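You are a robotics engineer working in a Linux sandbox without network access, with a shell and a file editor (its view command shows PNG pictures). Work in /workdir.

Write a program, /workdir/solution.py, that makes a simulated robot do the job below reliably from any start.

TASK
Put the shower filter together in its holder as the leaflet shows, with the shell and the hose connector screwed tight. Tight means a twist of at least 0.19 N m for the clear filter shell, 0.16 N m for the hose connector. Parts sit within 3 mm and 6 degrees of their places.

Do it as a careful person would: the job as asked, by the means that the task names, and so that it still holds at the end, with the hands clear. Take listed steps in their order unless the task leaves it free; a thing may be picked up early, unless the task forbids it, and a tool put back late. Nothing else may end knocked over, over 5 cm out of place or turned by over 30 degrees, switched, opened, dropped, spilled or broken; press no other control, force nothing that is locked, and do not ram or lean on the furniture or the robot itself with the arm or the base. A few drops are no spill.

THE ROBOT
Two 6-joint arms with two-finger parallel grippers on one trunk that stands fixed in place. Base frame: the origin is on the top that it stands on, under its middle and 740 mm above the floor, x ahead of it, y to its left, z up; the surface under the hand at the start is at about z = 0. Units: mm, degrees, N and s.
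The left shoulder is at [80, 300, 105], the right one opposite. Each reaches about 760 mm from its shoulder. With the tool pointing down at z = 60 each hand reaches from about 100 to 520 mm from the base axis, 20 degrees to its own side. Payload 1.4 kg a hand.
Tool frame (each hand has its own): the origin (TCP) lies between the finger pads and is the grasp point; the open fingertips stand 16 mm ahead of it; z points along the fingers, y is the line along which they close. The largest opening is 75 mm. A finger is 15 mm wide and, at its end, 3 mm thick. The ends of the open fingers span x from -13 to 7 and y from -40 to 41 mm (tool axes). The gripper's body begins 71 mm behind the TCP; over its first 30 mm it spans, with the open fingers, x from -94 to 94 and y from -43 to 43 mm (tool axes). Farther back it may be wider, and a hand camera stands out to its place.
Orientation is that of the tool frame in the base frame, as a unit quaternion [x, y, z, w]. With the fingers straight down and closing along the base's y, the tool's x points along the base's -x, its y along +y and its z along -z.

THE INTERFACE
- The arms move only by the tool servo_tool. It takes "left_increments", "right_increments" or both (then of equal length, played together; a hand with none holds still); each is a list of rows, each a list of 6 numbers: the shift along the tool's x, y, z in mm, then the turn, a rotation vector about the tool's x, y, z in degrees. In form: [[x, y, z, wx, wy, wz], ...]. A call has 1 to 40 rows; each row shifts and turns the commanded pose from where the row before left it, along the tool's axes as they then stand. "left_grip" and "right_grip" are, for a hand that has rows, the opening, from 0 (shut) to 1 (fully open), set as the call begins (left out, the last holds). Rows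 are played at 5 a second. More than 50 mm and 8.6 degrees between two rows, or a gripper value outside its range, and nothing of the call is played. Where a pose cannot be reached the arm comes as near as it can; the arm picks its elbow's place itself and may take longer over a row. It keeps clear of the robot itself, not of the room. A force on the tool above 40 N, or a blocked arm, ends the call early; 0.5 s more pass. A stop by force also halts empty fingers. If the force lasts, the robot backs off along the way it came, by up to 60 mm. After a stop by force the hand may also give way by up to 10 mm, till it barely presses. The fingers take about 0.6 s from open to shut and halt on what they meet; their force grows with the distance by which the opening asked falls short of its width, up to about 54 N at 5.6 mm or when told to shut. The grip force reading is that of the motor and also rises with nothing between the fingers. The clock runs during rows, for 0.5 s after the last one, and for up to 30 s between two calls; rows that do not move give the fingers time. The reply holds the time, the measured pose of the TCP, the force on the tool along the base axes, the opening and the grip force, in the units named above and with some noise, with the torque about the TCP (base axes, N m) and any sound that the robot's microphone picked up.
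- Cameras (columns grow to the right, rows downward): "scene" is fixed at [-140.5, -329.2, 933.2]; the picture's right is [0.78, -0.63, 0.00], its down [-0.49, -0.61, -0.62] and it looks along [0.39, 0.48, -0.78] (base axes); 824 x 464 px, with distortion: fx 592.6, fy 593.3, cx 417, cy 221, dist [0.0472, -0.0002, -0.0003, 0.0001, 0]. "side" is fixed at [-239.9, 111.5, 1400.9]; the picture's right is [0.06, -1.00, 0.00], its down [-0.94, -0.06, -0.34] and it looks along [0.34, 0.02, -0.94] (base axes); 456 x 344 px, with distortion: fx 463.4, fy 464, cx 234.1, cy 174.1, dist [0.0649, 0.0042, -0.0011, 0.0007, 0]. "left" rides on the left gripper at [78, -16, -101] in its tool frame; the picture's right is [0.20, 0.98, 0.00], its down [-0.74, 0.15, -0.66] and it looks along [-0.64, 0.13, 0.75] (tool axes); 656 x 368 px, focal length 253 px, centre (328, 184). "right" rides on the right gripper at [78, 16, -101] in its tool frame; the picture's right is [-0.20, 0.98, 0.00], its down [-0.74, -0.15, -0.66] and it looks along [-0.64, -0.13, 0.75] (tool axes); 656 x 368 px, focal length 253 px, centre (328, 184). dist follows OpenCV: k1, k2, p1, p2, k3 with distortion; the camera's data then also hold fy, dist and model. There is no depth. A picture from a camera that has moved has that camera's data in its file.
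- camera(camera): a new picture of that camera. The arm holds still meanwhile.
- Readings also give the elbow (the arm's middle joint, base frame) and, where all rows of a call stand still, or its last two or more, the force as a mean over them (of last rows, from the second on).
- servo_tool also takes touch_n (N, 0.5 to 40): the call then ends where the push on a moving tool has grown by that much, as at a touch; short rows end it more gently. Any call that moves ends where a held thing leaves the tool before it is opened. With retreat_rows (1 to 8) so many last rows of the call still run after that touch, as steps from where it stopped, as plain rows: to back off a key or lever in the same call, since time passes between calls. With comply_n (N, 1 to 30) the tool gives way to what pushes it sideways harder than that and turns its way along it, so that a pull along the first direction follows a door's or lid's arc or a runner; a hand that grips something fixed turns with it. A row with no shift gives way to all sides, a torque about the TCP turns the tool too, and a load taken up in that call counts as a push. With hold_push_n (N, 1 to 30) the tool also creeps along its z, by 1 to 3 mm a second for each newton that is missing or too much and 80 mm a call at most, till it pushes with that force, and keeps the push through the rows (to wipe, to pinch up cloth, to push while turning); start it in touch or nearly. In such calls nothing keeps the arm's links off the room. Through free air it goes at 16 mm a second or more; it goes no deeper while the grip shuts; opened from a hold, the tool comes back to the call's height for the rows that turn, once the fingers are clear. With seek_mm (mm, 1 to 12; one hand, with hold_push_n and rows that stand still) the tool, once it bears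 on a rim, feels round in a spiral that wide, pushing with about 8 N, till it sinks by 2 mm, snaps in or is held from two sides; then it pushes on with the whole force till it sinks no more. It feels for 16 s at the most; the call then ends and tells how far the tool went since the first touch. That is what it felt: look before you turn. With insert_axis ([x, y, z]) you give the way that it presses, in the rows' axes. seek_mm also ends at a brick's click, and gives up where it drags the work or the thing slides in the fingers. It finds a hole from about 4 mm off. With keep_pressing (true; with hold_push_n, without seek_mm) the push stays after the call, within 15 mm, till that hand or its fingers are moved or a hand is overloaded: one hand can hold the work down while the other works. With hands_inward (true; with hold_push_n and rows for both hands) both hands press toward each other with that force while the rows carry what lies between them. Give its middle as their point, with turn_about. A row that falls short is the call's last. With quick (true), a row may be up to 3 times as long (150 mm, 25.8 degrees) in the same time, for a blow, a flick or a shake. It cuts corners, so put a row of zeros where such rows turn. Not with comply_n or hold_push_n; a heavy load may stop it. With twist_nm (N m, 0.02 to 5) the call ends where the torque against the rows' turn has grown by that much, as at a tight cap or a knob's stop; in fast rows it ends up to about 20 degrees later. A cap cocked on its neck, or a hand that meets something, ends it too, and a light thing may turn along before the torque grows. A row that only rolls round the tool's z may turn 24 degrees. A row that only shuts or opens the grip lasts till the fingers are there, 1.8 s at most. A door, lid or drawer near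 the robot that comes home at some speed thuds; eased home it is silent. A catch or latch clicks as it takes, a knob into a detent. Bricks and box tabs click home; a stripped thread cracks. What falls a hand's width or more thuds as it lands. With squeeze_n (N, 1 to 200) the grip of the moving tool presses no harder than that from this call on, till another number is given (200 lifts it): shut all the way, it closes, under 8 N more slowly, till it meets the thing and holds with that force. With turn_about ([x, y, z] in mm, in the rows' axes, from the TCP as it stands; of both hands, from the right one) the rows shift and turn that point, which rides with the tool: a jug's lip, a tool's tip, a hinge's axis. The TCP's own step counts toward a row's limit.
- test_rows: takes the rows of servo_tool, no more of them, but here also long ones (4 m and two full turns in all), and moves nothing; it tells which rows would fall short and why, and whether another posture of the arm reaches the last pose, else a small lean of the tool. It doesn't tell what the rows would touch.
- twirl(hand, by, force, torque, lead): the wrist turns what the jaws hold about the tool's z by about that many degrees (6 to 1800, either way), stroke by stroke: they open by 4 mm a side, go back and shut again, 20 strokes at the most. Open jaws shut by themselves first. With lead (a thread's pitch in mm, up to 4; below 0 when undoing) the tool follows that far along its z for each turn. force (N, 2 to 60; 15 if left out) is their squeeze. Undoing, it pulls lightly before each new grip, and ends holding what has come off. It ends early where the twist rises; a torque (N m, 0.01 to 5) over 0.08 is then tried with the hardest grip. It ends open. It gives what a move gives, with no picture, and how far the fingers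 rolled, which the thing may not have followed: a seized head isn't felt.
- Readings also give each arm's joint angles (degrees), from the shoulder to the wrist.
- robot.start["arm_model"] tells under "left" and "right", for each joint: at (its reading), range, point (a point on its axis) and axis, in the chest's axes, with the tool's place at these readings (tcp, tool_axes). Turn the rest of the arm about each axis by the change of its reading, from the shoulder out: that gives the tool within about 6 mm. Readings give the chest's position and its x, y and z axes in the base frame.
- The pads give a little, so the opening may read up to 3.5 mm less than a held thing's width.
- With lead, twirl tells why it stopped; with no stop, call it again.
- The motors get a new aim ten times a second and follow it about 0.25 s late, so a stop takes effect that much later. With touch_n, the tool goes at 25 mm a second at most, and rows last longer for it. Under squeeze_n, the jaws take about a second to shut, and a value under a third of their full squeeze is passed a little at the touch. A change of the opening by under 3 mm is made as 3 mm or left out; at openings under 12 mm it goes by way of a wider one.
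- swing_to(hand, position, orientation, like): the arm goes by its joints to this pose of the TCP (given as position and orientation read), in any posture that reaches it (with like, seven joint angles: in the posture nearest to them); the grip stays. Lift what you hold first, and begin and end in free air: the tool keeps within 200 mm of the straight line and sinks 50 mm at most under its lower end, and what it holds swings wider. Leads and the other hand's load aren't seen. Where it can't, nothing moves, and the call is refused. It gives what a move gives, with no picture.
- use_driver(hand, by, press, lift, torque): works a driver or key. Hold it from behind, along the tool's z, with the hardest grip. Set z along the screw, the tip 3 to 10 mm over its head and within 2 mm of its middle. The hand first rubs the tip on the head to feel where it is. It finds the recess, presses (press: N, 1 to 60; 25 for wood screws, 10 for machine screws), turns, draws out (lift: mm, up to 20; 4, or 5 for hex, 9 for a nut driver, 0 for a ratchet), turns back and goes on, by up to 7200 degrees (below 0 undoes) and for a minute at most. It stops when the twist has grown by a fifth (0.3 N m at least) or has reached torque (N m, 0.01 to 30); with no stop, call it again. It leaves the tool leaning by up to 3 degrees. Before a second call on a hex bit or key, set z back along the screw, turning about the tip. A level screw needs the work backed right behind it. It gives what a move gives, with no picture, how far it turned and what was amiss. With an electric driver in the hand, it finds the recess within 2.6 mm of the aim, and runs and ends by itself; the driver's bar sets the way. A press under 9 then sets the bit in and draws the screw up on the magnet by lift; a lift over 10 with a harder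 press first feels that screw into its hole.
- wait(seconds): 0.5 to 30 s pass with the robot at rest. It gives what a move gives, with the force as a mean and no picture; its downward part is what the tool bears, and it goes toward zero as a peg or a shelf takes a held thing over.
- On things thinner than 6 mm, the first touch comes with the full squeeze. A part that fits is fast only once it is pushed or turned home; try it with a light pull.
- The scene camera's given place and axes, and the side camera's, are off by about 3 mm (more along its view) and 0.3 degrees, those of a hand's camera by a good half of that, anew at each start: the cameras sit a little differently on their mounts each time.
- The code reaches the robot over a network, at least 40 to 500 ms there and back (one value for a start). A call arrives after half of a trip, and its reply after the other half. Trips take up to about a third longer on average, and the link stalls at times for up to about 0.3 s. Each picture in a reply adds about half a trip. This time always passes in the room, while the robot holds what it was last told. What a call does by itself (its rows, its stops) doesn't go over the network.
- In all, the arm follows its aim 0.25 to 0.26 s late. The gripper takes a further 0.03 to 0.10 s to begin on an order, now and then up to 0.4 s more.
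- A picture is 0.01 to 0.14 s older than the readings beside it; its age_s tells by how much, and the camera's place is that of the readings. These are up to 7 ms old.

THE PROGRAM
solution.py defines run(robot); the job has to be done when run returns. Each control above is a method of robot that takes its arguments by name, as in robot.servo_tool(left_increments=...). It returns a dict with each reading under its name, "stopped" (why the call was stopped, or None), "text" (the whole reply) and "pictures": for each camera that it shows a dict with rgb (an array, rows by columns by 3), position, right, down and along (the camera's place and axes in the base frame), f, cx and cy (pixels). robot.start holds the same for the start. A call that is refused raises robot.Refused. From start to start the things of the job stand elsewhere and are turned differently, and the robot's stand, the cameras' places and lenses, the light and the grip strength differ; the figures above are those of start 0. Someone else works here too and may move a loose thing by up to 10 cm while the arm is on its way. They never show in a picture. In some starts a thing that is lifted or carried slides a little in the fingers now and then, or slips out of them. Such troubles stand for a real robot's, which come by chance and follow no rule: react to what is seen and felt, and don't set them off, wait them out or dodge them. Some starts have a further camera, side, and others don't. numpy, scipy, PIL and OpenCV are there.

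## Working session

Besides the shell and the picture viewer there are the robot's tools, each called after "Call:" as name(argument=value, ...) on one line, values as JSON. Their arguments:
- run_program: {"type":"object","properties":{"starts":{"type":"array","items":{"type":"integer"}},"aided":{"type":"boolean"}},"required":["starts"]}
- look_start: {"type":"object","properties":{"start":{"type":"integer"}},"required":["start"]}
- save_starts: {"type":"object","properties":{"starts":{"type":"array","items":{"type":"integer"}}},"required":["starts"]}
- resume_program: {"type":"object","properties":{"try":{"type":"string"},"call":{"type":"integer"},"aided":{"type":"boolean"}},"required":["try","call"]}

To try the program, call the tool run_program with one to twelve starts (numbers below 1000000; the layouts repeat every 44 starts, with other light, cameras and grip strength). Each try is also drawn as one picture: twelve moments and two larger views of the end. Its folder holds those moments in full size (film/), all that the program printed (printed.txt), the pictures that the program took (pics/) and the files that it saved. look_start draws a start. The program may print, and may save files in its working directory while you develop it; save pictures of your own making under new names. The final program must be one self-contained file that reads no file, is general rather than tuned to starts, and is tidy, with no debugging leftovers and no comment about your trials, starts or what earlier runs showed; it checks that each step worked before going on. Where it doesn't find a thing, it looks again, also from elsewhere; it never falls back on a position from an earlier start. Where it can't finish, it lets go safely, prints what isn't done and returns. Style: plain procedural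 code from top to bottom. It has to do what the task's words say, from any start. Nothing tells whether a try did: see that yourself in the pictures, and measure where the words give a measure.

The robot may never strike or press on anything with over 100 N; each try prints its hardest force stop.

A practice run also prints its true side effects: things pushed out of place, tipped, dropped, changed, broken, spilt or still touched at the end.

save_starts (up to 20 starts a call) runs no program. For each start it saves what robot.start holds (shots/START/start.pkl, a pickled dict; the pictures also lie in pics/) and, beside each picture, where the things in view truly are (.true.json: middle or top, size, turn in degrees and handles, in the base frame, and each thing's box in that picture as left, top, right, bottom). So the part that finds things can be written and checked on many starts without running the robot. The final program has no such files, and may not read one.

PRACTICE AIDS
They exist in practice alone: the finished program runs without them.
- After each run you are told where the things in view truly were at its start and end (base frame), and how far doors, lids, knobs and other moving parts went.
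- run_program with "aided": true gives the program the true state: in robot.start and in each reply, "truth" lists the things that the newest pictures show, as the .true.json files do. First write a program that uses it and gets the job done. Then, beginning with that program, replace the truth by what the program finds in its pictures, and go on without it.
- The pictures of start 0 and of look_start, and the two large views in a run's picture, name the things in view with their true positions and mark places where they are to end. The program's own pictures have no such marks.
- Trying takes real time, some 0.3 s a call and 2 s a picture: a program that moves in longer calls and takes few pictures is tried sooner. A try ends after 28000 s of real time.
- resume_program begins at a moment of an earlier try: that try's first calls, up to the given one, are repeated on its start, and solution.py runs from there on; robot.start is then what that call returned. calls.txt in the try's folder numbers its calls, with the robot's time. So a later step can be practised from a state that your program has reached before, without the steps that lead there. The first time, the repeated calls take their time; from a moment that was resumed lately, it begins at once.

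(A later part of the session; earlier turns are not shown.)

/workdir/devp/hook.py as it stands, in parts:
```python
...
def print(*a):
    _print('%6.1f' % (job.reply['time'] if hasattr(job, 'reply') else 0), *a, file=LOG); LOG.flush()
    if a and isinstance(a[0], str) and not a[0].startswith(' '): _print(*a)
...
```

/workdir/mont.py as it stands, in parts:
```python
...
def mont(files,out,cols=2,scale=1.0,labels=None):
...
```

```bash
cd /workdir && cat lib/f_job.py
```

```text
# ---------------------------------------------------------------- planning a grip

TILTS = np.array([15, 20, 10, 25, 30, 0, 40, 45, 50, 55, 60, 70, 80, 90, 105, 120, 135, 150,
                  -10, -20, -30, -40, -50, -60, -75, -90, -110, -130, -150])
AROUND = np.arange(0, 360, 10)
STANDOFF = 50.0
EMPTY = 6.0


def grip_on(name, tilt):
    """The tool's pose on a part, leaning by so many degrees from the part's axis."""
    depth = PAD_MIDDLE + 3 * abs(np.sin(np.radians(tilt))) * UP
    return frame(SHAPES[name].hold * UP, turn(1, -tilt) @ DOWNWARD) @ frame(-depth)


def open_for(name):
    return min(SHAPES[name].width + 18, FULL_OPENING)


def awkwardness(hand, poses, opening, close):
    """The cost of each run of tool poses (runs by poses): near joint stops, near things, or twisted."""
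    q = joints_for(hand, poses)
    room = joint_room(hand, q).min(1)
    cost = np.full(len(poses), np.inf)
    fit = (room > 2.5) & (poses[..., 2, 2].max(1) < 0.3)
    if fit.any():
        gap = clearance(hand, q[fit], opening, close=close, planned=True).min(1)
        cost[fit] = (1.5 * np.maximum(10 - room[fit], 0) + 0.5 * np.maximum(16 - gap, 0) ** 2
                     + np.where(gap < 4.5, np.inf, 0) + 0.4 * np.maximum(q[fit, -1, 1] - 35, 0)
                     + 0.08 * np.abs(q[fit, -1, 4]) + 0.04 * np.abs(q[fit, -1, 5]))
    return cost


def on_holder(pose):
    return norm(pose[:2, 3] - job.things["holder"][:2, 3]) < 25 and pose[2, 3] > 35


def best_grasp(hand, name, rests, grip, close=()):
    """The cheapest tool pose with this grip on a part at any of these resting poses, and its cost."""
    poses = (rests[:, None] @ spin(AROUND) @ grip).reshape(-1, 4, 4)
    poses = poses[np.abs(poses[:, 2, 1]) < 0.3]
    runs = np.stack([poses @ frame([0, 0, -STANDOFF]), rise(20.0) @ poses, poses], 1)
    close = [name, "table", *close] + (["holder"] + job.seated if on_holder(rests[0]) else [])
    costs = awkwardness(hand, runs, open_for(name), close) + 150 * np.abs(poses[:, 2, 1])
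    return poses[costs.argmin()], costs.min()


def best_seating(hand, name, grip):
    """The cheapest tool pose with this grip on a part at its seat, and its cost. A screwed part needs room to turn."""
    part = SHAPES[name]
    poses = job.things["holder"] @ rise(part.seat) @ spin(AROUND) @ grip
    runs = rise(np.linspace(part.gates[0][0] - part.seat + 18, 0, 3)) @ poses[:, None]
    if name in SCREWED:
        turned = [np.roll(rise(part.thread) @ poses, steps, 0) for steps in (2, 4, 6, 8)]
        runs = np.concatenate([np.stack(turned, 1), runs], 1)
    costs = awkwardness(hand, runs, open_for(name), ["holder"] + job.seated)
    return poses[costs.argmin()], costs.min()


def seating_cost(hand, name, tilt):
    """What speaks against seating a part with this grip, in which it may come to sit some degrees askew."""
    part = SHAPES[name]
    leaning = 0.4 * abs(tilt - 15) + (25 if tilt < 0 else 0) + 4 * max(abs(tilt) - 25, 0)
    pose, cost = best_seating(hand, name, grip_on(name, tilt))
    askew = np.array([rise(lift) @ pose @ inv(grip_on(name, tilt)) @ grip_on(name, tilt + off)
                      for off in (-6, 6) for lift in (0.0, part.gates[0][0] - part.seat + 18)])
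    cramped = joint_room(hand, joints_for(hand, askew)).min() < 2.5
    return cost + leaning + 15 * cramped + np.fmax(joints_for(hand, pose)[1] - 35, 0)


def free_spots(name):
    """Free places on the table from which a hand can well take a standing part to its seat, with their costs."""
    places = np.array([(x, y, 0.0) for x in range(150, 451, 50) for y in range(-450, 451, 50)])
    room = np.min([distance_to(other, pose, places + 10 * UP) - (40 if other == "holder" else 0)
                   for other, pose in job.things.items() if other != name], 0)
    room = np.minimum(room, np.minimum(places[:, :2] - bench()[0], bench()[1] - places[:, :2]).min(1) - 60)
    costs = np.full(len(places), np.inf)
    for hand in job.hands:
        seating, tilt = min((seating_cost(hand, name, tilt), tilt) for tilt in TILTS[:7])
        for i in np.flatnonzero((room > 70) & (np.abs(norm(places - foot(hand), axis=1) - 350) < 90)):
            costs[i] = min(costs[i], seating + best_grasp(hand, name, frame(places[i:i + 1]), grip_on(name, tilt))[1])
    costs += 0.5 * np.maximum(140 - room, 0) + 0.02 * norm(places - job.things["holder"][:3, 3], axis=1)
    return [(places[i], costs[i]) for i in np.argsort(costs) if np.isfinite(costs[i])]


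def best_parking(hand, name, grip, spots):
    """Where a part in this grip is best put down: standing, leaning so that it rights itself, or else lying."""
    best, least = None, np.inf
    ways = [(resting(name, 0), 0)]
    ways += [(spin(AROUND[::3]) @ grounded(name, frame(axes=turn(1, lean))), 20 + lean) for lean in SHAPES[name].leans]
    lying = resting(name, SHAPES[name].rests[1])[0]
    ways += [(spin([angle, -angle]) @ lying, 120 + 0.3 * angle) for angle in (10, 45, 90, 135, 170)]
    spots = [spot for spot in spots if 230 < norm(spot[0] - foot(hand)) < 500][:10]
    for rests, penalty in ways:
        for place, cost in spots:
            if cost + penalty < least:
                facing = frame(place) @ spin(np.degrees(np.arctan2(*(foot(hand) - place)[1::-1])))
                pose, more = best_grasp(hand, name, facing @ rests, grip)
                if cost + penalty + more < least:
                    best, least = pose, cost + penalty + more
    return best, least


def plan_grip(name, direct=True, close=()):
    """How best to take a part: straight to its seat, or first to a spot on the table from where that is easier."""
    rests = job.things[name][None]
    if name in ("core", "sleeve") and not upright(rests[0]):
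        rests = np.stack([rests[0], rests[0] @ frame(SHAPES[name].height * UP, DOWNWARD)])
    grasps = [(hand, tilt, *best_grasp(hand, name, rests, grip_on(name, tilt), close))
              for hand in job.hands for tilt in TILTS]
    grasps = [(hand, tilt, pose,
               cost + sum(10 + 30 * (abs(tilt - then) < 12) for used, then in job.tried[name] if used == hand))
              for hand, tilt, pose, cost in grasps if np.isfinite(cost)]
    grasps.sort(key=lambda grasp: grasp[3])
    plan = SimpleNamespace(cost=np.inf)
    for hand, tilt, pose, cost in grasps:
        if direct and cost < plan.cost and (cost := cost + seating_cost(hand, name, tilt)) < plan.cost:
            plan = SimpleNamespace(cost=cost, hand=hand, tilt=tilt, pose=pose, direct=True)
    if plan.cost > 60:
        spots = free_spots(name)
        for hand, tilt, pose, cost in grasps:
            cost += 25 + 0.1 * abs(tilt - 15)
            if cost < plan.cost:
                cost += best_parking(hand, name, grip_on(name, tilt), spots)[1]
            if cost < plan.cost:
                plan = SimpleNamespace(cost=cost, hand=hand, tilt=tilt, pose=pose, direct=False)
    return plan


# ---------------------------------------------------------------- taking a part and putting it down

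def load_pose(hand):
    return true_tool(hand) @ job.arms[hand].load[1]


def still_holds(hand):
    """Whether the shut fingers have their load yet. A lost one is to be sought near the hand."""
    arm = job.arms[hand]
    if arm.opening < EMPTY:
        job.last_seen[arm.load[0]], arm.load = load_pose(hand)[:3, 3], None
    return arm.load is not None


def see_load(view):
    """Measures how the part sits in the fingers, where it may have slid or turned."""
    arm = job.arms[view.camera]
    name, held = arm.load
    if not still_holds(view.camera):
        raise Trouble("the %s has slipped out of the fingers" % name)
    tool = view.pose @ inv(arm.mount @ nudge(arm.errors[3])) @ frame(-arm.felt)
    fits = []
    for angles, slides, spread in (((-10, 0, 10), [0], [3, 1.5, 2, 0.7, 3, 0.01]),
                                   (range(-30, 31, 10), range(-10, 41, 5), [8, 1.5, 25, 0.7, 15, 0.01])):
        trials = [tool @ frame(PAD_MIDDLE, turn(1, angle)) @ frame(-PAD_MIDDLE) @ held @ rise(-slide)
                  for angle in angles for slide in slides]
        fits.append(locate(view, name, tool @ held, spread, 12, trials))
    turned = norm(nudge_of(inv(fits[0].pose) @ fits[1].pose)[3:])
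    fit = fits[int(fits[1].support > (1.08 + 0.025 * turned) * fits[0].support)]
    if fit.support < 0.1:
        raise Trouble("the %s cannot be made out in the fingers" % name)
    arm.load = name, inv(tool) @ fit.pose


def confirm(hand, name, slack):
    """Measures a loose part once more from where the hand is. Returns how far off it is, which is inf if it is gone."""
    view, before = look(hand), job.things[name]
    merit = see_part(view, name, slack)
    there = merit > 0.5 or recognise(view, name) or merit > -0.1
    shift = norm(middle_of(name, job.things[name]) - middle_of(name, before))
    if merit > 0.5:
        return shift
    if there and shift < 14:
        job.things[name] = before
        return 0.0
    return np.inf


def take(name, plan):
    """Picks a part up."""
    hand, part, arm, moved = plan.hand, SHAPES[name], job.arms[plan.hand], "the %s has moved" % name
    job.things[name] = plan.pose @ inv(grip_on(name, plan.tilt))
    park(other_hand(hand))
    travel(hand, joints_for(hand, plan.pose @ frame([0, 0, -STANDOFF])), open_for(name), within=2.0)
    for back in (STANDOFF - 8, 0.0):
        shift = 0.0 if on_holder(job.things[name]) else confirm(hand, name, 20 if back else 6)
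        pose = job.things[name] @ grip_on(name, plan.tilt)
        free = back and clearance(hand, joints_for(hand, pose), open_for(name), close=[name, "table"]) > 0
        if shift > (30 if free else 14):
            if moved in job.troubles:
                job.tried[name].append((hand, plan.tilt))
            if not back:
                withdraw(hand)
            raise Trouble(moved)
        if back:
            glide(hand, pose @ frame([0, 0, -back]), within=2.0)
            glide(hand, pose, step=7.0)
    settle(hand, joints_for(hand, pose), 0.8)
    width = set_grip(hand, 0, part.squeeze, rows=7)
    if not part.width - 3.3 < width < part.width + 3:
        job.tried[name].append((hand, plan.tilt))
        set_grip(hand, open_for(name))
        withdraw(hand)
        raise Trouble("the fingers missed the " + name)
    held = inv(true_tool(hand)) @ job.things.pop(name)
    held[1, 3] -= (held @ rise(part.hold))[1, 3]
    arm.load, arm.felt = (name, held), np.zeros(3)
    glide(hand, rise(20.0) @ true_tool(hand))
    if EMPTY < arm.opening < width - 5:
        set_down(hand)
        let_go(hand)
        raise Trouble("the %s has slid to the fingertips" % name)
    see_load(look(hand))


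def withdraw(hand):
    """Backs the open hand off what it stands round."""
    tool = true_tool(hand)
    ways = [tool @ frame([0, 0, -40]), tool @ frame([0, 0, -20]), rise(30.0) @ tool,
            rise(12.0) @ tool @ frame([0, 0, -12]), tool_pose(hand, lifted(hand, true_joints(hand), 45.0))]
    q = joints_for(hand, np.array(ways))
    merit = np.minimum(clearance(hand, q, job.arms[hand].opening), 8) + np.where(joint_room(hand, q) > 1, 0, -np.inf)
    if np.isfinite(merit.max()):
        glide(hand, ways[merit.argmax()])


def let_go(hand):
    """Opens the fingers round the load and backs off."""
    name, pose = job.arms[hand].load[0], load_pose(hand)
    job.arms[hand].load = None
    job.things.setdefault(name, pose)
    set_grip(hand, SHAPES[name].width + (8 if name == "strainer" else 16), rows=5)
    withdraw(hand)


def set_down(hand):
    """Lowers the load right where it is, till it rests on something."""
    for _ in range(40):
        height = load_pose(hand)[2, 3]
        if dip(hand, height - 12) > height - 4:
            break


def put_down(hand):
    """Puts the load on a free spot of the table."""
    name = job.arms[hand].load[0]
    pose, cost = best_parking(hand, name, inv(job.arms[hand].load[1]), free_spots(name))
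    if not np.isfinite(cost):
        raise Trouble("there is no free spot for the " + name)
    rest = pose @ job.arms[hand].load[1]
    travel(hand, joints_for(hand, rise(20.0) @ pose))
    see_load(look(hand))
    pose = rest @ inv(job.arms[hand].load[1])
    glide(hand, rise(8.0) @ pose, step=5.0)
    dip(hand, rest[2, 3] - 7)
    job.things[name] = frame([*load_pose(hand)[:2, 3], rest[2, 3]], rest[:3, :3])
    let_go(hand)


# ---------------------------------------------------------------- seating a part

HOVER = 7.0


def tool_for(hand, place, lean=0.0):
    """The tool's pose that holds the load, turned as it is, with its foot at this place: upright or leaning outward."""
    facing = turn(2, true_joints(hand)[0])
    axes = facing @ turn(1, lean) @ facing.T @ turn(2, heading_of(load_pose(hand)))
    return frame(place, axes) @ inv(job.arms[hand].load[1])


def seat_of(name):
    return job.things["holder"] @ rise(SHAPES[name].seat)


def see_seated(view, name, up=1.2):
    """The fit of a part that is to sit in the holder."""
    return locate(view, name, seat_of(name), [1.2, 1.2, up, 0.3, 0.3, 0.01], 6)


def line_up(hand, height, onto, within, offset):
    """Brings the load's foot just over what it goes onto, so that a dip of the shoulder sets it there upright."""
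    arm, shift = job.arms[hand], np.zeros(3)
    for attempt in range(5):
        view = look(hand)
        sight_holder(view)
        see_load(view)
        top = job.things["holder"][:3, 3] + height * UP
        if onto != "holder":
            fit = see_seated(view, onto)
            if fit.support > 0.2 and fit.points > 20:
                shift = (apply(fit.pose, SHAPES[onto].height * UP[None])[0] - top) * [1, 1, 0]
            elif fit.support < 0.08 and fit.points > 35 and not attempt:
                raise Trouble("the %s is not in its place" % onto)
        sweep = slopes_at(hand, arm.load[1][:3, 3])[:, 1]
        place = top + shift + offset + HOVER * sweep / sweep[2]
        off = -aside(hand, arm.load[1][:3, 3], place)[0]
        pose = tool_for(hand, place + 2 * UP, (HOVER + 2) / sweep[2])
        leaning = norm(nudge_of(inv(true_tool(hand)) @ pose)[3:]) > 1.8
        print("   off", off.round(2), "tilt", np.degrees(load_pose(hand)[:2, 2]).round(1))
        if norm(off[:2]) < within and abs(off[2]) < 4 and not leaning:
            break
        if off[2] > 7 or leaning:
            glide(hand, pose, step=6.0)
        trim(hand, arm.load[1][:3, 3], place, 0.75 * within, 3.0)
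        print("   trimmed", -aside(hand, arm.load[1][:3, 3], place)[0].round(2))


def dip(hand, height):
    """Lowers or lifts the load's foot by the shoulder alone, which keeps it on its line. Returns the height reached."""
    fall = (height - load_pose(hand)[2, 3]) / slopes_at(hand, job.arms[hand].load[1][:3, 3])[2, 1]
    go(hand, true_joints(hand) + np.outer(np.linspace(0, fall, 7)[1:], np.eye(6)[1]), free=False)
    print("   dip", load_pose(hand)[:3, 3].round(1), height, job.reply.get(hand + "_mean force"))
    return load_pose(hand)[2, 3]


def lower(hand, height, step):
    """Lowers the load in steps along the holder's axis, till it is at that height or rests on something."""
< truncated lines 318-363 >
...(hand):
    """Brings the load to its place in the holder and lets go of it."""
    arm = job.arms[hand]
    name, part = arm.load[0], SHAPES[arm.load[0]]
    if not on_holder(load_pose(hand)):
        pose, cost = best_seating(hand, name, inv(arm.load[1]))
        if not np.isfinite(cost):
            raise Trouble("the hand cannot reach the holder with the " + name)
        above = joints_for(hand, rise(part.gates[0][0] - part.seat + np.array([42, 34, 26, 18])) @ pose)
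        travel(hand, above[(joint_room(hand, above) > 2).argmax()])
    for number, (height, onto, within) in enumerate(part.gates):
        if load_pose(hand)[2, 3] > height - 3:
            if number:
                lower(hand, height + HOVER + 3, 25.0)
            pass_gate(hand, height, onto, within)
    if name not in SCREWED:
        lower(hand, part.seat - 5, 12.0)
        if load_pose(hand)[2, 3] > max(part.gates[0][0] - 11, part.seat + 7):
            raise Trouble("the %s does not go down" % name)
    job.things[name] = job.things["holder"] @ rise(part.seat + (part.thread if name in SCREWED else 0))
    job.seated.append(name)
    let_go(hand)


def coloured(view, name, pose):
    """How much a picture has a part's look where its upper half is at this pose."""
    if not hasattr(view, "like"):
        sort_colours(view)
    top = hulls(name)[-1]
    top[:, 2] = np.maximum(top[:, 2], SHAPES[name].height / 2)
    mask = paint(view, np.zeros_like(view.free), [top], pose) * view.free
    return (view.like[name] * mask).sum() / max(mask.sum(), 1)


def seek_on_holder(view, name):
    """The fit of a part anywhere over its seat, and whether the picture bears it out."""
    part = SHAPES[name]
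    trials = seat_of(name) @ rise(np.arange(0, part.gates[0][0] - part.seat + 5, 8.0))
    fit = max((locate(view, name, trial, [5, 5, 5, 6, 6, 0.01], 12) for trial in trials), key=lambda fit: fit.support)
    return fit, fit.support > 0.25 and coloured(view, name, fit.pose) > 0.5


def review_stack(view):
    """Checks the open stack from the top down. A part that lies on the holder but not in its place counts as loose."""
    for name in PARTS[len(job.seated)::-1]:
        if name in job.things and not on_holder(job.things[name]):
            continue
        if name in SCREWED and name in job.seated:
            return
        if name not in SCREWED:
            fit = see_seated(view, name, 4.0)
            print("   review", name, round(fit.support, 2), round(coloured(view, name, fit.pose), 2), fit.pose[2, 3] - SHAPES[name].seat)
            if fit.support > 0.21 and fit.pose[2, 3] < SHAPES[name].seat + 3 and coloured(view, name, fit.pose) > 0.5:
                job.seated = PARTS[:PARTS.index(name) + 1]
                job.things.update({part: seat_of(part) for part in job.seated})
                return
        job.seated = PARTS[:PARTS.index(name)]
        job.things.pop(name, None)
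        fit, there = seek_on_holder(view, name)
        if there:
            job.things[name] = fit.pose
            return


def view_stack(hand):
    """A picture of what stands in the holder, with its camera placed by the holder itself."""
    q = viewpoint(hand, job.things["holder"][:3, 3] + 70 * UP, 190)
    if q is None:
        raise Trouble("there is no view of the holder")
    park(other_hand(hand))
    travel(hand, q, FULL_OPENING)
    view = look(hand)
    if sight_holder(view):
        seen = view.pose @ job.arms[hand].sightings[-1][2]
        view.pose = frame(job.things["holder"][:3, 3] - seen[:3, 3]) @ view.pose
    return view


# ---------------------------------------------------------------- screwing

def swing(hand, axis, grip, first, last, sink=(0.0, 0.0), step=6.0, **options):
    """Turns the tool round an upright axis from one angle to another."""
    count = int(abs(last - first) / step) + 2
    path = joints_for(hand, axis @ rise(-np.linspace(*sink, count)) @ spin(np.linspace(first, last, count)) @ grip)[1:]
    if joint_room(hand, path).min() < -2:
        raise Trouble("the arm does not reach round the holder")
    return follow(hand, path, **options)


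def start_thread(hand):
    """Turns the load onto its thread and tries it with a light pull. Returns whether it holds."""
    grip, pose = inv(job.arms[hand].load[1]), load_pose(hand)
    axis, angle = frame(pose[:3, 3]), heading_of(pose)
    swing(hand, axis, grip, angle, angle - 80, (4.0, 5.0), free=False)
    height = load_pose(hand)[2, 3]
    print("   started", load_pose(hand)[:3, 3].round(1), job.reply[hand + "_ft_torque"])
    if dip(hand, height + 11) < height + 4:
        return True
    swing(hand, rise(11.0) @ axis, grip, angle - 80, angle)
    return False


def plan_strokes(name):
    """The hand, grip, starting angle and span that suit best for screwing a part."""
    plans = []
    for hand in job.hands:
        for tilt in TILTS[:7]:
            poses = job.things["holder"] @ rise(SHAPES[name].seat) @ spin(-AROUND) @ grip_on(name, tilt)
            runs = np.stack([rise(SHAPES[name].thread) @ poses, poses], 1)
            free = awkwardness(hand, runs, open_for(name), ["holder"] + job.seated) < 70
            steps = np.array([np.append(np.roll(free, -i), False).argmin() - 1 for i in range(len(free))])
            span = min(10 * steps.max(), 150)
            start = -AROUND[steps.argmax()] - (10 * steps.max() - span) / 2
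            plans.append((span - 2 * abs(tilt - 10), hand, tilt, start, span))
    _, hand, tilt, start, span = max(plans)
    if span < 30:
        raise Trouble("no hand has room to turn the " + name)
    return hand, grip_on(name, tilt), start, span


def tighten(hand, name, grip, start):
    """Turns a part on in small steps with the hardest grip. Returns whether it came tight."""
    for angle in start - np.arange(0, 40, 2.0):
        swing(hand, job.things[name], grip, angle, angle - 2.0, free=False, rest=2)
        print("   tight", angle - start, job.reply[hand + "_ft_torque"], job.reply[hand + "_finger_force"], round(heading_of(inv(job.things[name]) @ true_tool(hand) @ inv(grip)) - start, 1) % 360 - 360)
        if job.reply[hand + "_ft_torque"][2] > SHAPES[name].tight:
            return True
    return False


def screw(name):
    """Screws a part down stroke by stroke, till it is tight."""
    part = SHAPES[name]
    hand, grip, start, span = plan_strokes(name)
    park(other_hand(hand))
    goal = joints_for(hand, job.things[name] @ spin(start) @ grip)
    travel(hand, lifted(hand, goal, part.height - part.hold + 18), open_for(name), within=2.0)
    sight_holder(look(hand))
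    go(hand, joint_line(hand, [true_joints(hand), goal], 0.4))
    resists, done = False, False
    for _ in range(int(1.8 * 360 * part.thread / part.pitch / span) + 4):
        settle(hand, joints_for(hand, job.things[name] @ spin(start) @ grip), 1.5)
        missed = abs(set_grip(hand, 0, 200 if resists else part.running, rows=6) - part.width + 1) > 4
        if missed:
            break
        if resists:
            done = resists = tighten(hand, name, grip, start)
        else:
            resists = bool(swing(hand, job.things[name], grip, start, start - span, (0.0, 1.0), 5.0,
                                 free=False, twist_nm=0.15))
            resists |= job.reply[hand + "_ft_torque"][2] > 0.22
        turned = (start - heading_of(inv(job.things[name]) @ true_tool(hand) @ inv(grip)) + 90) % 360 - 90
        print("  stroke", round(turned), resists, job.arms[hand].opening, job.reply[hand + "_finger_force"], job.reply[hand + "_ft_torque"], job.things[name][2, 3], (inv(job.things[name]) @ true_tool(hand) @ inv(grip))[:3, 3])
        height = max(job.things[name][2, 3] - part.pitch * turned / 360, part.seat)
        job.things[name] = job.things["holder"] @ rise(height)
        set_grip(hand, open_for(name), rows=4)
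        if done:
            break
        swing(hand, job.things[name], grip, start - turned, start, step=8.0)
    set_grip(hand, open_for(name), rows=2)
    withdraw(hand)
    fit = seek_on_holder(view_stack(hand), name)[0]
    lacking = fit.pose[2, 3] - part.seat
    print("   screwed", name, done, round(fit.support, 2), round(lacking, 1))
    if fit.support < 0.18:
        job.seated.remove(name)
        raise Trouble("the %s is no longer on the holder" % name)
    job.things[name] = seat_of(name) @ rise(max(lacking, 0))
    if done and lacking < 4:
        job.tight.append(name)
    elif lacking > part.thread - 2 and not missed:
        job.seated.remove(name)
        raise Trouble("the %s has not taken its thread" % name)
    else:
        raise Trouble("the %s has not come tight" % name)


# ---------------------------------------------------------------- the job

PATIENCE = 6


def way_out(name, direct):
    """For a part that no hand gets at: a neighbour to move first, or else a grip that wedges the fingertips in."""
    things = job.things
    gaps = {other: norm(middle_of(other, things[other]) - middle_of(name, things[name]))
            for other in PARTS if other in things and other != name and other not in job.seated}
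    near = [other for other in sorted(gaps, key=gaps.get) if gaps[other] < 170]
    job.things = {other: pose for other, pose in things.items() if other not in near}
    helps = np.isfinite(plan_grip(name, direct).cost)
    job.things = things
    for other, straight, close in [(other, False, ()) for other in near if helps] + [(name, direct, ["fingertips"])]:
        plan = plan_grip(other, straight, close)
        if np.isfinite(plan.cost):
            return other, plan
    if not on_holder(job.things[name]):
        job.passed.append((name, job.things.pop(name)[:3, 3]))
    raise Trouble("no hand can take the " + name)


def fetch(name, direct=True):
    """Finds a part, takes it and either seats it or puts it where it is easier to take."""
    if name in job.things and not on_holder(job.things[name]):
        plan = plan_grip(name, direct)
        job.last_seen[name] = job.things[name][:3, 3]
        inspect(name, plan.hand if np.isfinite(plan.cost) else nearer_hand(job.things[name][:3, 3]))
    if name not in job.things:
        find(name)
    plan = plan_grip(name, direct)
    if not np.isfinite(plan.cost):
        name, plan = way_out(name, direct)
    print(" plan", name, plan.hand, plan.tilt, plan.direct, round(plan.cost), "upright" if upright(job.things[name]) else "lying")
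    take(name, plan)
    if not plan.direct:
        put_down(plan.hand)
        job.tried[name] = []
        return
    job.tried[name].append((plan.hand, plan.tilt))
    seat(plan.hand)
    if name not in SCREWED:
        review_stack(view_stack(plan.hand))


def crowded_parts():
    """The parts that would be hard to take once the parts before them stand in the holder."""
    loose, crowded = job.things, []
    for number, name in enumerate(PARTS):
        job.things = {other: pose for other, pose in loose.items() if other not in PARTS[:number]}
        job.seated = []
        now = plan_grip(name).cost
        job.seated = PARTS[:number]
        job.things.update({other: loose["holder"] @ rise(SHAPES[other].seat) for other in job.seated})
        if not plan_grip(name).cost < now + 45:
            crowded.append(name)
    job.things, job.seated = loose, []
    return crowded


def clear_away(hand):
    """Lifts the load off the holder, if it is there, and puts it on the table."""
    if on_holder(load_pose(hand)):
        top = SHAPES[job.arms[hand].load[0]].gates[0][0]
        glide(hand, tool_for(hand, job.things["holder"][:3, 3] + (top + 18) * UP), step=5.0)
    put_down(hand)


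def unload(hand):
    """Frees a hand of its load without dropping it: on a free spot, or else right where it is."""
    arm = job.arms[hand]
    for step in (clear_away, set_down, let_go):
        if arm.load:
            attempt(set_grip, hand, 0, SHAPES[arm.load[0]].squeeze, 8)
        if arm.load and still_holds(hand):
            attempt(step, hand)


def recover():
    """After a step that failed: frees the hands, and looks at what stands in the holder."""
    for hand in SIDE:
        unload(hand)
    review_stack(view_stack(job.hands[0]))


def attempt(step, *arguments):
    """Runs a step. Returns whether it went through."""
    try:
        step(*arguments)
        return True
    except (Trouble, ValueError, job.robot.Refused) as trouble:
        print("Trouble:", trouble)
        job.troubles.append(str(trouble))
        return False


def make_room():
    """Moves the parts aside that the growing stack would shut in."""
    for _ in range(6):
        for name in PARTS:
            if name not in job.things:
                find(name)
        crowded = crowded_parts()
        if not crowded:
            break
        if not attempt(fetch, crowded[0], False):
            attempt(recover)


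def assemble():
    """Seats and screws the parts in the leaflet's order, till all is done or the same trouble keeps coming back."""
    for _ in range(45):
        loose = [name for name in PARTS if name not in job.seated]
        slack = [name for name in SCREWED if name in job.seated and name not in job.tight]
        if not loose and not slack or job.troubles and job.troubles.count(job.troubles[-1]) >= PATIENCE:
            break
        if not (attempt(screw, slack[0]) if slack else attempt(fetch, loose[0])):
            attempt(recover)


def prepare(robot):
    """Sets up what is known before anything has been seen."""
    job.robot, job.things, job.last_seen, job.passed, job.seated, job.tight = robot, {}, {}, [], [], []
    job.cameras = [camera for camera in robot.start["pictures"] if camera not in SIDE]
    job.tried, job.demands, job.troubles = {name: [] for name in PARTS}, dict.fromkeys(PARTS, 1.0), []
    job.unknowns, job.shift, job.arms, job.hands = np.zeros(51), np.eye(4), {}, list(SIDE)
    for hand in SIDE:
        pose, picture = read_pose(robot.start, hand), robot.start["pictures"][hand]
        q = joints_for(hand, pose)
        job.arms[hand] = SimpleNamespace(q=q, aim=q, heading=np.zeros(6), drag=USUAL_DRAG.copy(), astray=False,
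                                         load=None, opening=robot.start[hand + "_grip_width"],
                                         errors=USUAL_ERRORS.copy(), mount=inv(pose) @ picture_pose(picture),
                                         sightings=[], barred=[], felt=np.zeros(3))
        job.arms[hand].open_view = make_view(picture, hand)


def run(robot):
    prepare(robot)
    if attempt(survey):
        attempt(make_room)
        assemble()
    for hand in SIDE:
        unload(hand)
        attempt(park, hand)
    undone = ["the %s is not in place" % name for name in PARTS if name not in job.seated]
    undone += ["the %s is not tight" % name for name in SCREWED if name in job.seated and name not in job.tight]
    print("Not done: " + "; ".join(undone) if undone else "The filter is together and screwed tight.")
```

```bash
cd /workdir && ls runs/040_start500024 runs/040_start500024/film | head -50; python3 tt.py 040_start500024 leaflet | head -20; python3 tt.py 040_start500024 shell | head -60; cat tt.py
```

```text
runs/040_start500024:
calls.txt
film
film.png
log.pkl
log.txt
pics
printed.txt
solution.py
state

runs/040_start500024/film:
00_0s.png
01_36s.png
02_60s.png
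03_85s.png
04_125s.png
05_162s.png
06_194s.png
07_246s.png
08_307s.png
09_382s.png
10_475s.png
11_578s.png
2 421.7 leaflet ((606.0, 23.0, 133.0), 0) -100.0
23 481.1 leaflet ((607.0, 22.0, 133.0), 0) -100.0
48 545.4 leaflet ((608.0, 22.0, 133.0), 0) -100.0
1 417.5 clear filter shell ((389.0, 248.0, 29.0), 90) 23.0
13 444.2 clear filter shell ((393.0, 246.0, 29.0), 90) -66.0
14 446.9 clear filter shell ((398.0, 247.0, 29.0), 90) -66.0
15 448.8 clear filter shell ((397.0, 248.0, 29.0), 90) -66.0
23 481.1 clear filter shell ((510.0, 220.0, 44.0), 123) 176.0
46 542.2 clear filter shell ((511.0, 221.0, 44.0), 123) 178.0
48 545.4 clear filter shell ((511.0, 222.0, 44.0), 123) 178.0
49 547.7 clear filter shell ((511.0, 221.0, 44.0), 123) -180.0
51 552.4 clear filter shell ((514.0, 227.0, 45.0), 124) 172.0
52 554.2 clear filter shell ((510.0, 227.0, 52.0), 122) 172.0
54 564.0 clear filter shell ((354.0, 284.0, 161.0), 50) 114.0
55 567.3 clear filter shell ((339.0, 265.0, 68.0), 36) 102.0
57 570.5 clear filter shell ((358.0, 268.0, 82.0), 18) 104.0
58 573.1 clear filter shell ((362.0, 270.0, 87.0), 15) 103.0
59 575.0 clear filter shell ((364.0, 286.0, 51.0), 0) 102.0
import pickle,sys
L=pickle.load(open('runs/%s/log.pkl'%sys.argv[1],'rb'))
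last={}
for i,(k,kw,out) in enumerate(L['rec']):
    for t in out.get('truth',[]):
        if sys.argv[2] in t['name']:
            v=(tuple(t['centre']),t['tilt'])
            if v!=last.get(t['name']): print(i+1,out.get('time'),t['name'],v,t['yaw']); last[t['name']]=v
```

View /workdir/runs/040_start500024/film.png

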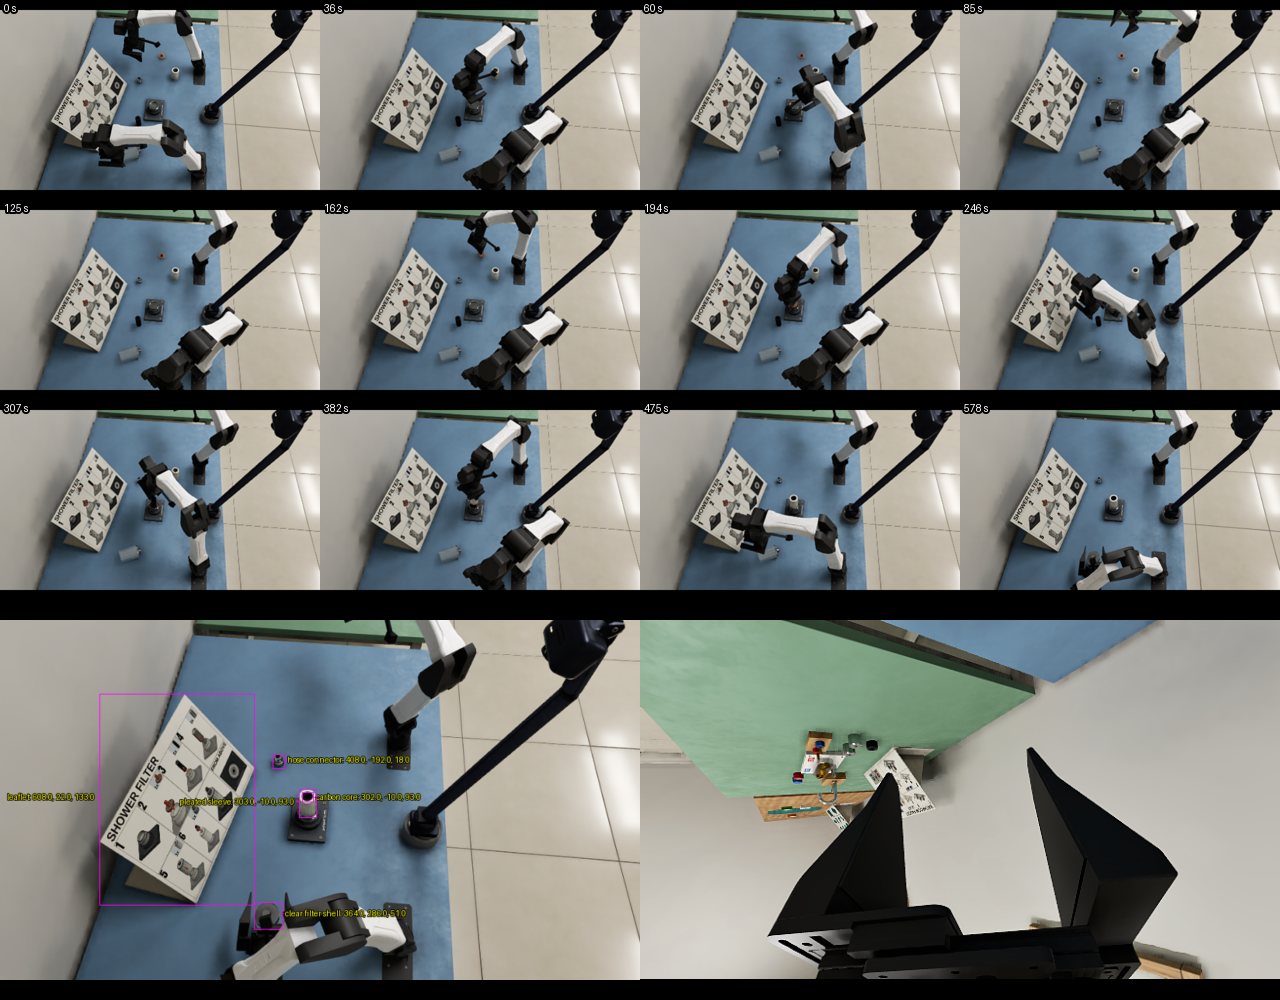

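```bash
cd /workdir && ls runs/040_start500024/pics | head -80; cat pv.py; cat runs/040_start500024/calls.txt | head -70
```

```text
196_right.json
196_right.png
199_left.json
199_left.png
203_left.json
203_left.png
206_left.json
206_left.png
217_right.json
217_right.png
220_left.json
220_left.png
223_left.json
223_left.png
227_left.json
227_left.png
235_right.json
235_right.png
238_left.json
238_left.png
240_left.json
240_left.png
243_left.json
243_left.png
245_left.json
245_left.png
248_left.json
248_left.png
254_left.json
254_left.png
258_left.json
258_left.png
from env import *
ims=[];lab=[]
for a in sys.argv[1:]:
    r,ks=a.split(':'); L=loadrun('runs/'+r)
    for k in ks.split(','):
        im=cv2.imread(L['files'][int(k)]+'.png'); ims.append(cv2.resize(im,(656,368))); lab.append(f'{r} {k}')
mont(ims,'v/a.png',2,labels=lab)
1 4.5 s servo_tool
2 9.0 s servo_tool
3 9.4 s camera
4 9.9 s camera
5 24.0 s servo_tool
6 24.4 s camera
7 29.9 s servo_tool
8 30.4 s camera
9 36.0 s servo_tool
10 36.3 s camera
11 41.0 s servo_tool
12 41.3 s camera
13 49.1 s servo_tool
14 55.2 s servo_tool
15 55.5 s camera
16 60.2 s servo_tool
17 60.5 s camera
18 65.7 s servo_tool
19 66.2 s camera
20 70.7 s servo_tool
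21 71.1 s camera
22 79.1 s servo_tool
23 85.1 s servo_tool
24 85.5 s camera
25 91.5 s servo_tool
26 97.6 s servo_tool
27 97.9 s camera
28 111.6 s servo_tool
29 112.0 s camera
30 116.9 s servo_tool
31 117.3 s camera
32 125.0 s servo_tool
33 130.5 s servo_tool
34 130.8 s camera
35 136.0 s servo_tool
36 136.3 s camera
37 140.9 s servo_tool
38 141.3 s camera
39 145.2 s servo_tool
40 145.5 s camera
41 149.2 s servo_tool
42 150.9 s servo_tool
43 151.2 s camera
44 153.2 s servo_tool
45 155.9 s servo_tool
46 156.3 s camera
47 158.3 s servo_tool
48 160.6 s servo_tool
49 162.4 s servo_tool
50 162.9 s camera
51 172.2 s servo_tool
52 174.0 s servo_tool
53 174.4 s camera
54 177.3 s servo_tool
55 179.6 s servo_tool
56 181.9 s servo_tool
57 184.1 s servo_tool
58 186.3 s servo_tool
59 188.6 s servo_tool
60 190.9 s servo_tool
61 191.2 s camera
62 194.0 s servo_tool
63 196.3 s servo_tool
64 198.6 s servo_tool
65 200.8 s servo_tool
66 203.1 s servo_tool
67 205.3 s servo_tool
68 205.7 s camera
69 208.5 s servo_tool
70 210.7 s servo_tool
```

```bash
cd /workdir && python3 - <<'E'
from env import *
import cv2
ims=[cv2.imread('runs/040_start500024/pics/%s.png'%n) for n in ['199_left','203_left','206_left','220_left','223_left','227_left','240_left','248_left']]
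mont(ims,'v/a.png',2,labels=['199','203','206','220','223','227','240','248'])
E
python3 - <<'E'
import pickle
L=pickle.load(open('/workdir/runs/040_start500024/log.pkl','rb'))
for i,(k,kw,out) in enumerate(L['rec'][18:34],19):
    print(i,k,out.get('time'),out.get('left_position'),out.get('left_grip_width'),out.get('stopped'),out.get('left_contact_force'),[ (t['centre'],t['tilt']) for t in out.get('truth',[]) if 'shell' in t['name']], [l for l in out.get('text','').split('\n') if 'sound' in l or 'hear' in l])
E
```

```text
19 camera None None None None None [([397.0, 248.0, 29.0], 90)] []
20 servo_tool 470.6 [224.7, 458.3, 317.8] 74.9 None [0.9, -0.1, -1.5] [([397.0, 248.0, 29.0], 90)] []
21 servo_tool 474.9 [397.6, 248.1, 149.0] 74.9 None [-2.4, -0.8, -0.7] [([397.0, 248.0, 29.0], 90)] []
22 camera None None None None None [([397.0, 248.0, 29.0], 90)] []
23 servo_tool 481.1 [352.4, 229.1, 62.0] 74.9 None [2.2, 0.3, 0.2] [([510.0, 220.0, 44.0], 123)] []
24 camera None None None None None [([510.0, 220.0, 44.0], 123)] []
25 servo_tool 483.6 [357.8, 236.2, 55.9] 74.9 None [-0.1, -0.1, 1.6] [([510.0, 220.0, 44.0], 123)] []
26 servo_tool 485.2 [358.5, 230.2, 57.6] 74.9 None [-0.2, -0.4, -0.4] [([510.0, 220.0, 44.0], 123)] []
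27 servo_tool 487.8 [385.5, 245.4, 27.6] 74.9 None [-0.7, -0.1, 0.1] [([510.0, 220.0, 44.0], 123)] []
28 camera None None None None None [([510.0, 220.0, 44.0], 123)] []
29 servo_tool 491.0 [387.3, 244.5, 29.8] 74.9 None [0.0, 0.9, 0.2] [([510.0, 220.0, 44.0], 123)] []
30 servo_tool 493.2 [387.3, 244.6, 29.9] 11.9 None [-0.3, 0.7, 0.1] [([510.0, 220.0, 44.0], 123)] []
31 servo_tool 495.3 [387.4, 245.0, 30.0] 74.8 None [0.0, -0.5, 0.8] [([510.0, 220.0, 44.0], 123)] []
32 servo_tool 497.7 [359.5, 233.7, 53.5] 74.8 None [0.0, 0.4, -1.4] [([510.0, 220.0, 44.0], 123)] []
33 servo_tool 503.9 [223.0, 458.7, 316.5] 74.8 None [0.3, -0.4, -1.7] [([510.0, 220.0, 44.0], 123)] []
34 servo_tool 510.0 [222.9, 458.8, 317.2] 74.8 None [0.5, 0.1, -0.9] [([510.0, 220.0, 44.0], 123)] []
```

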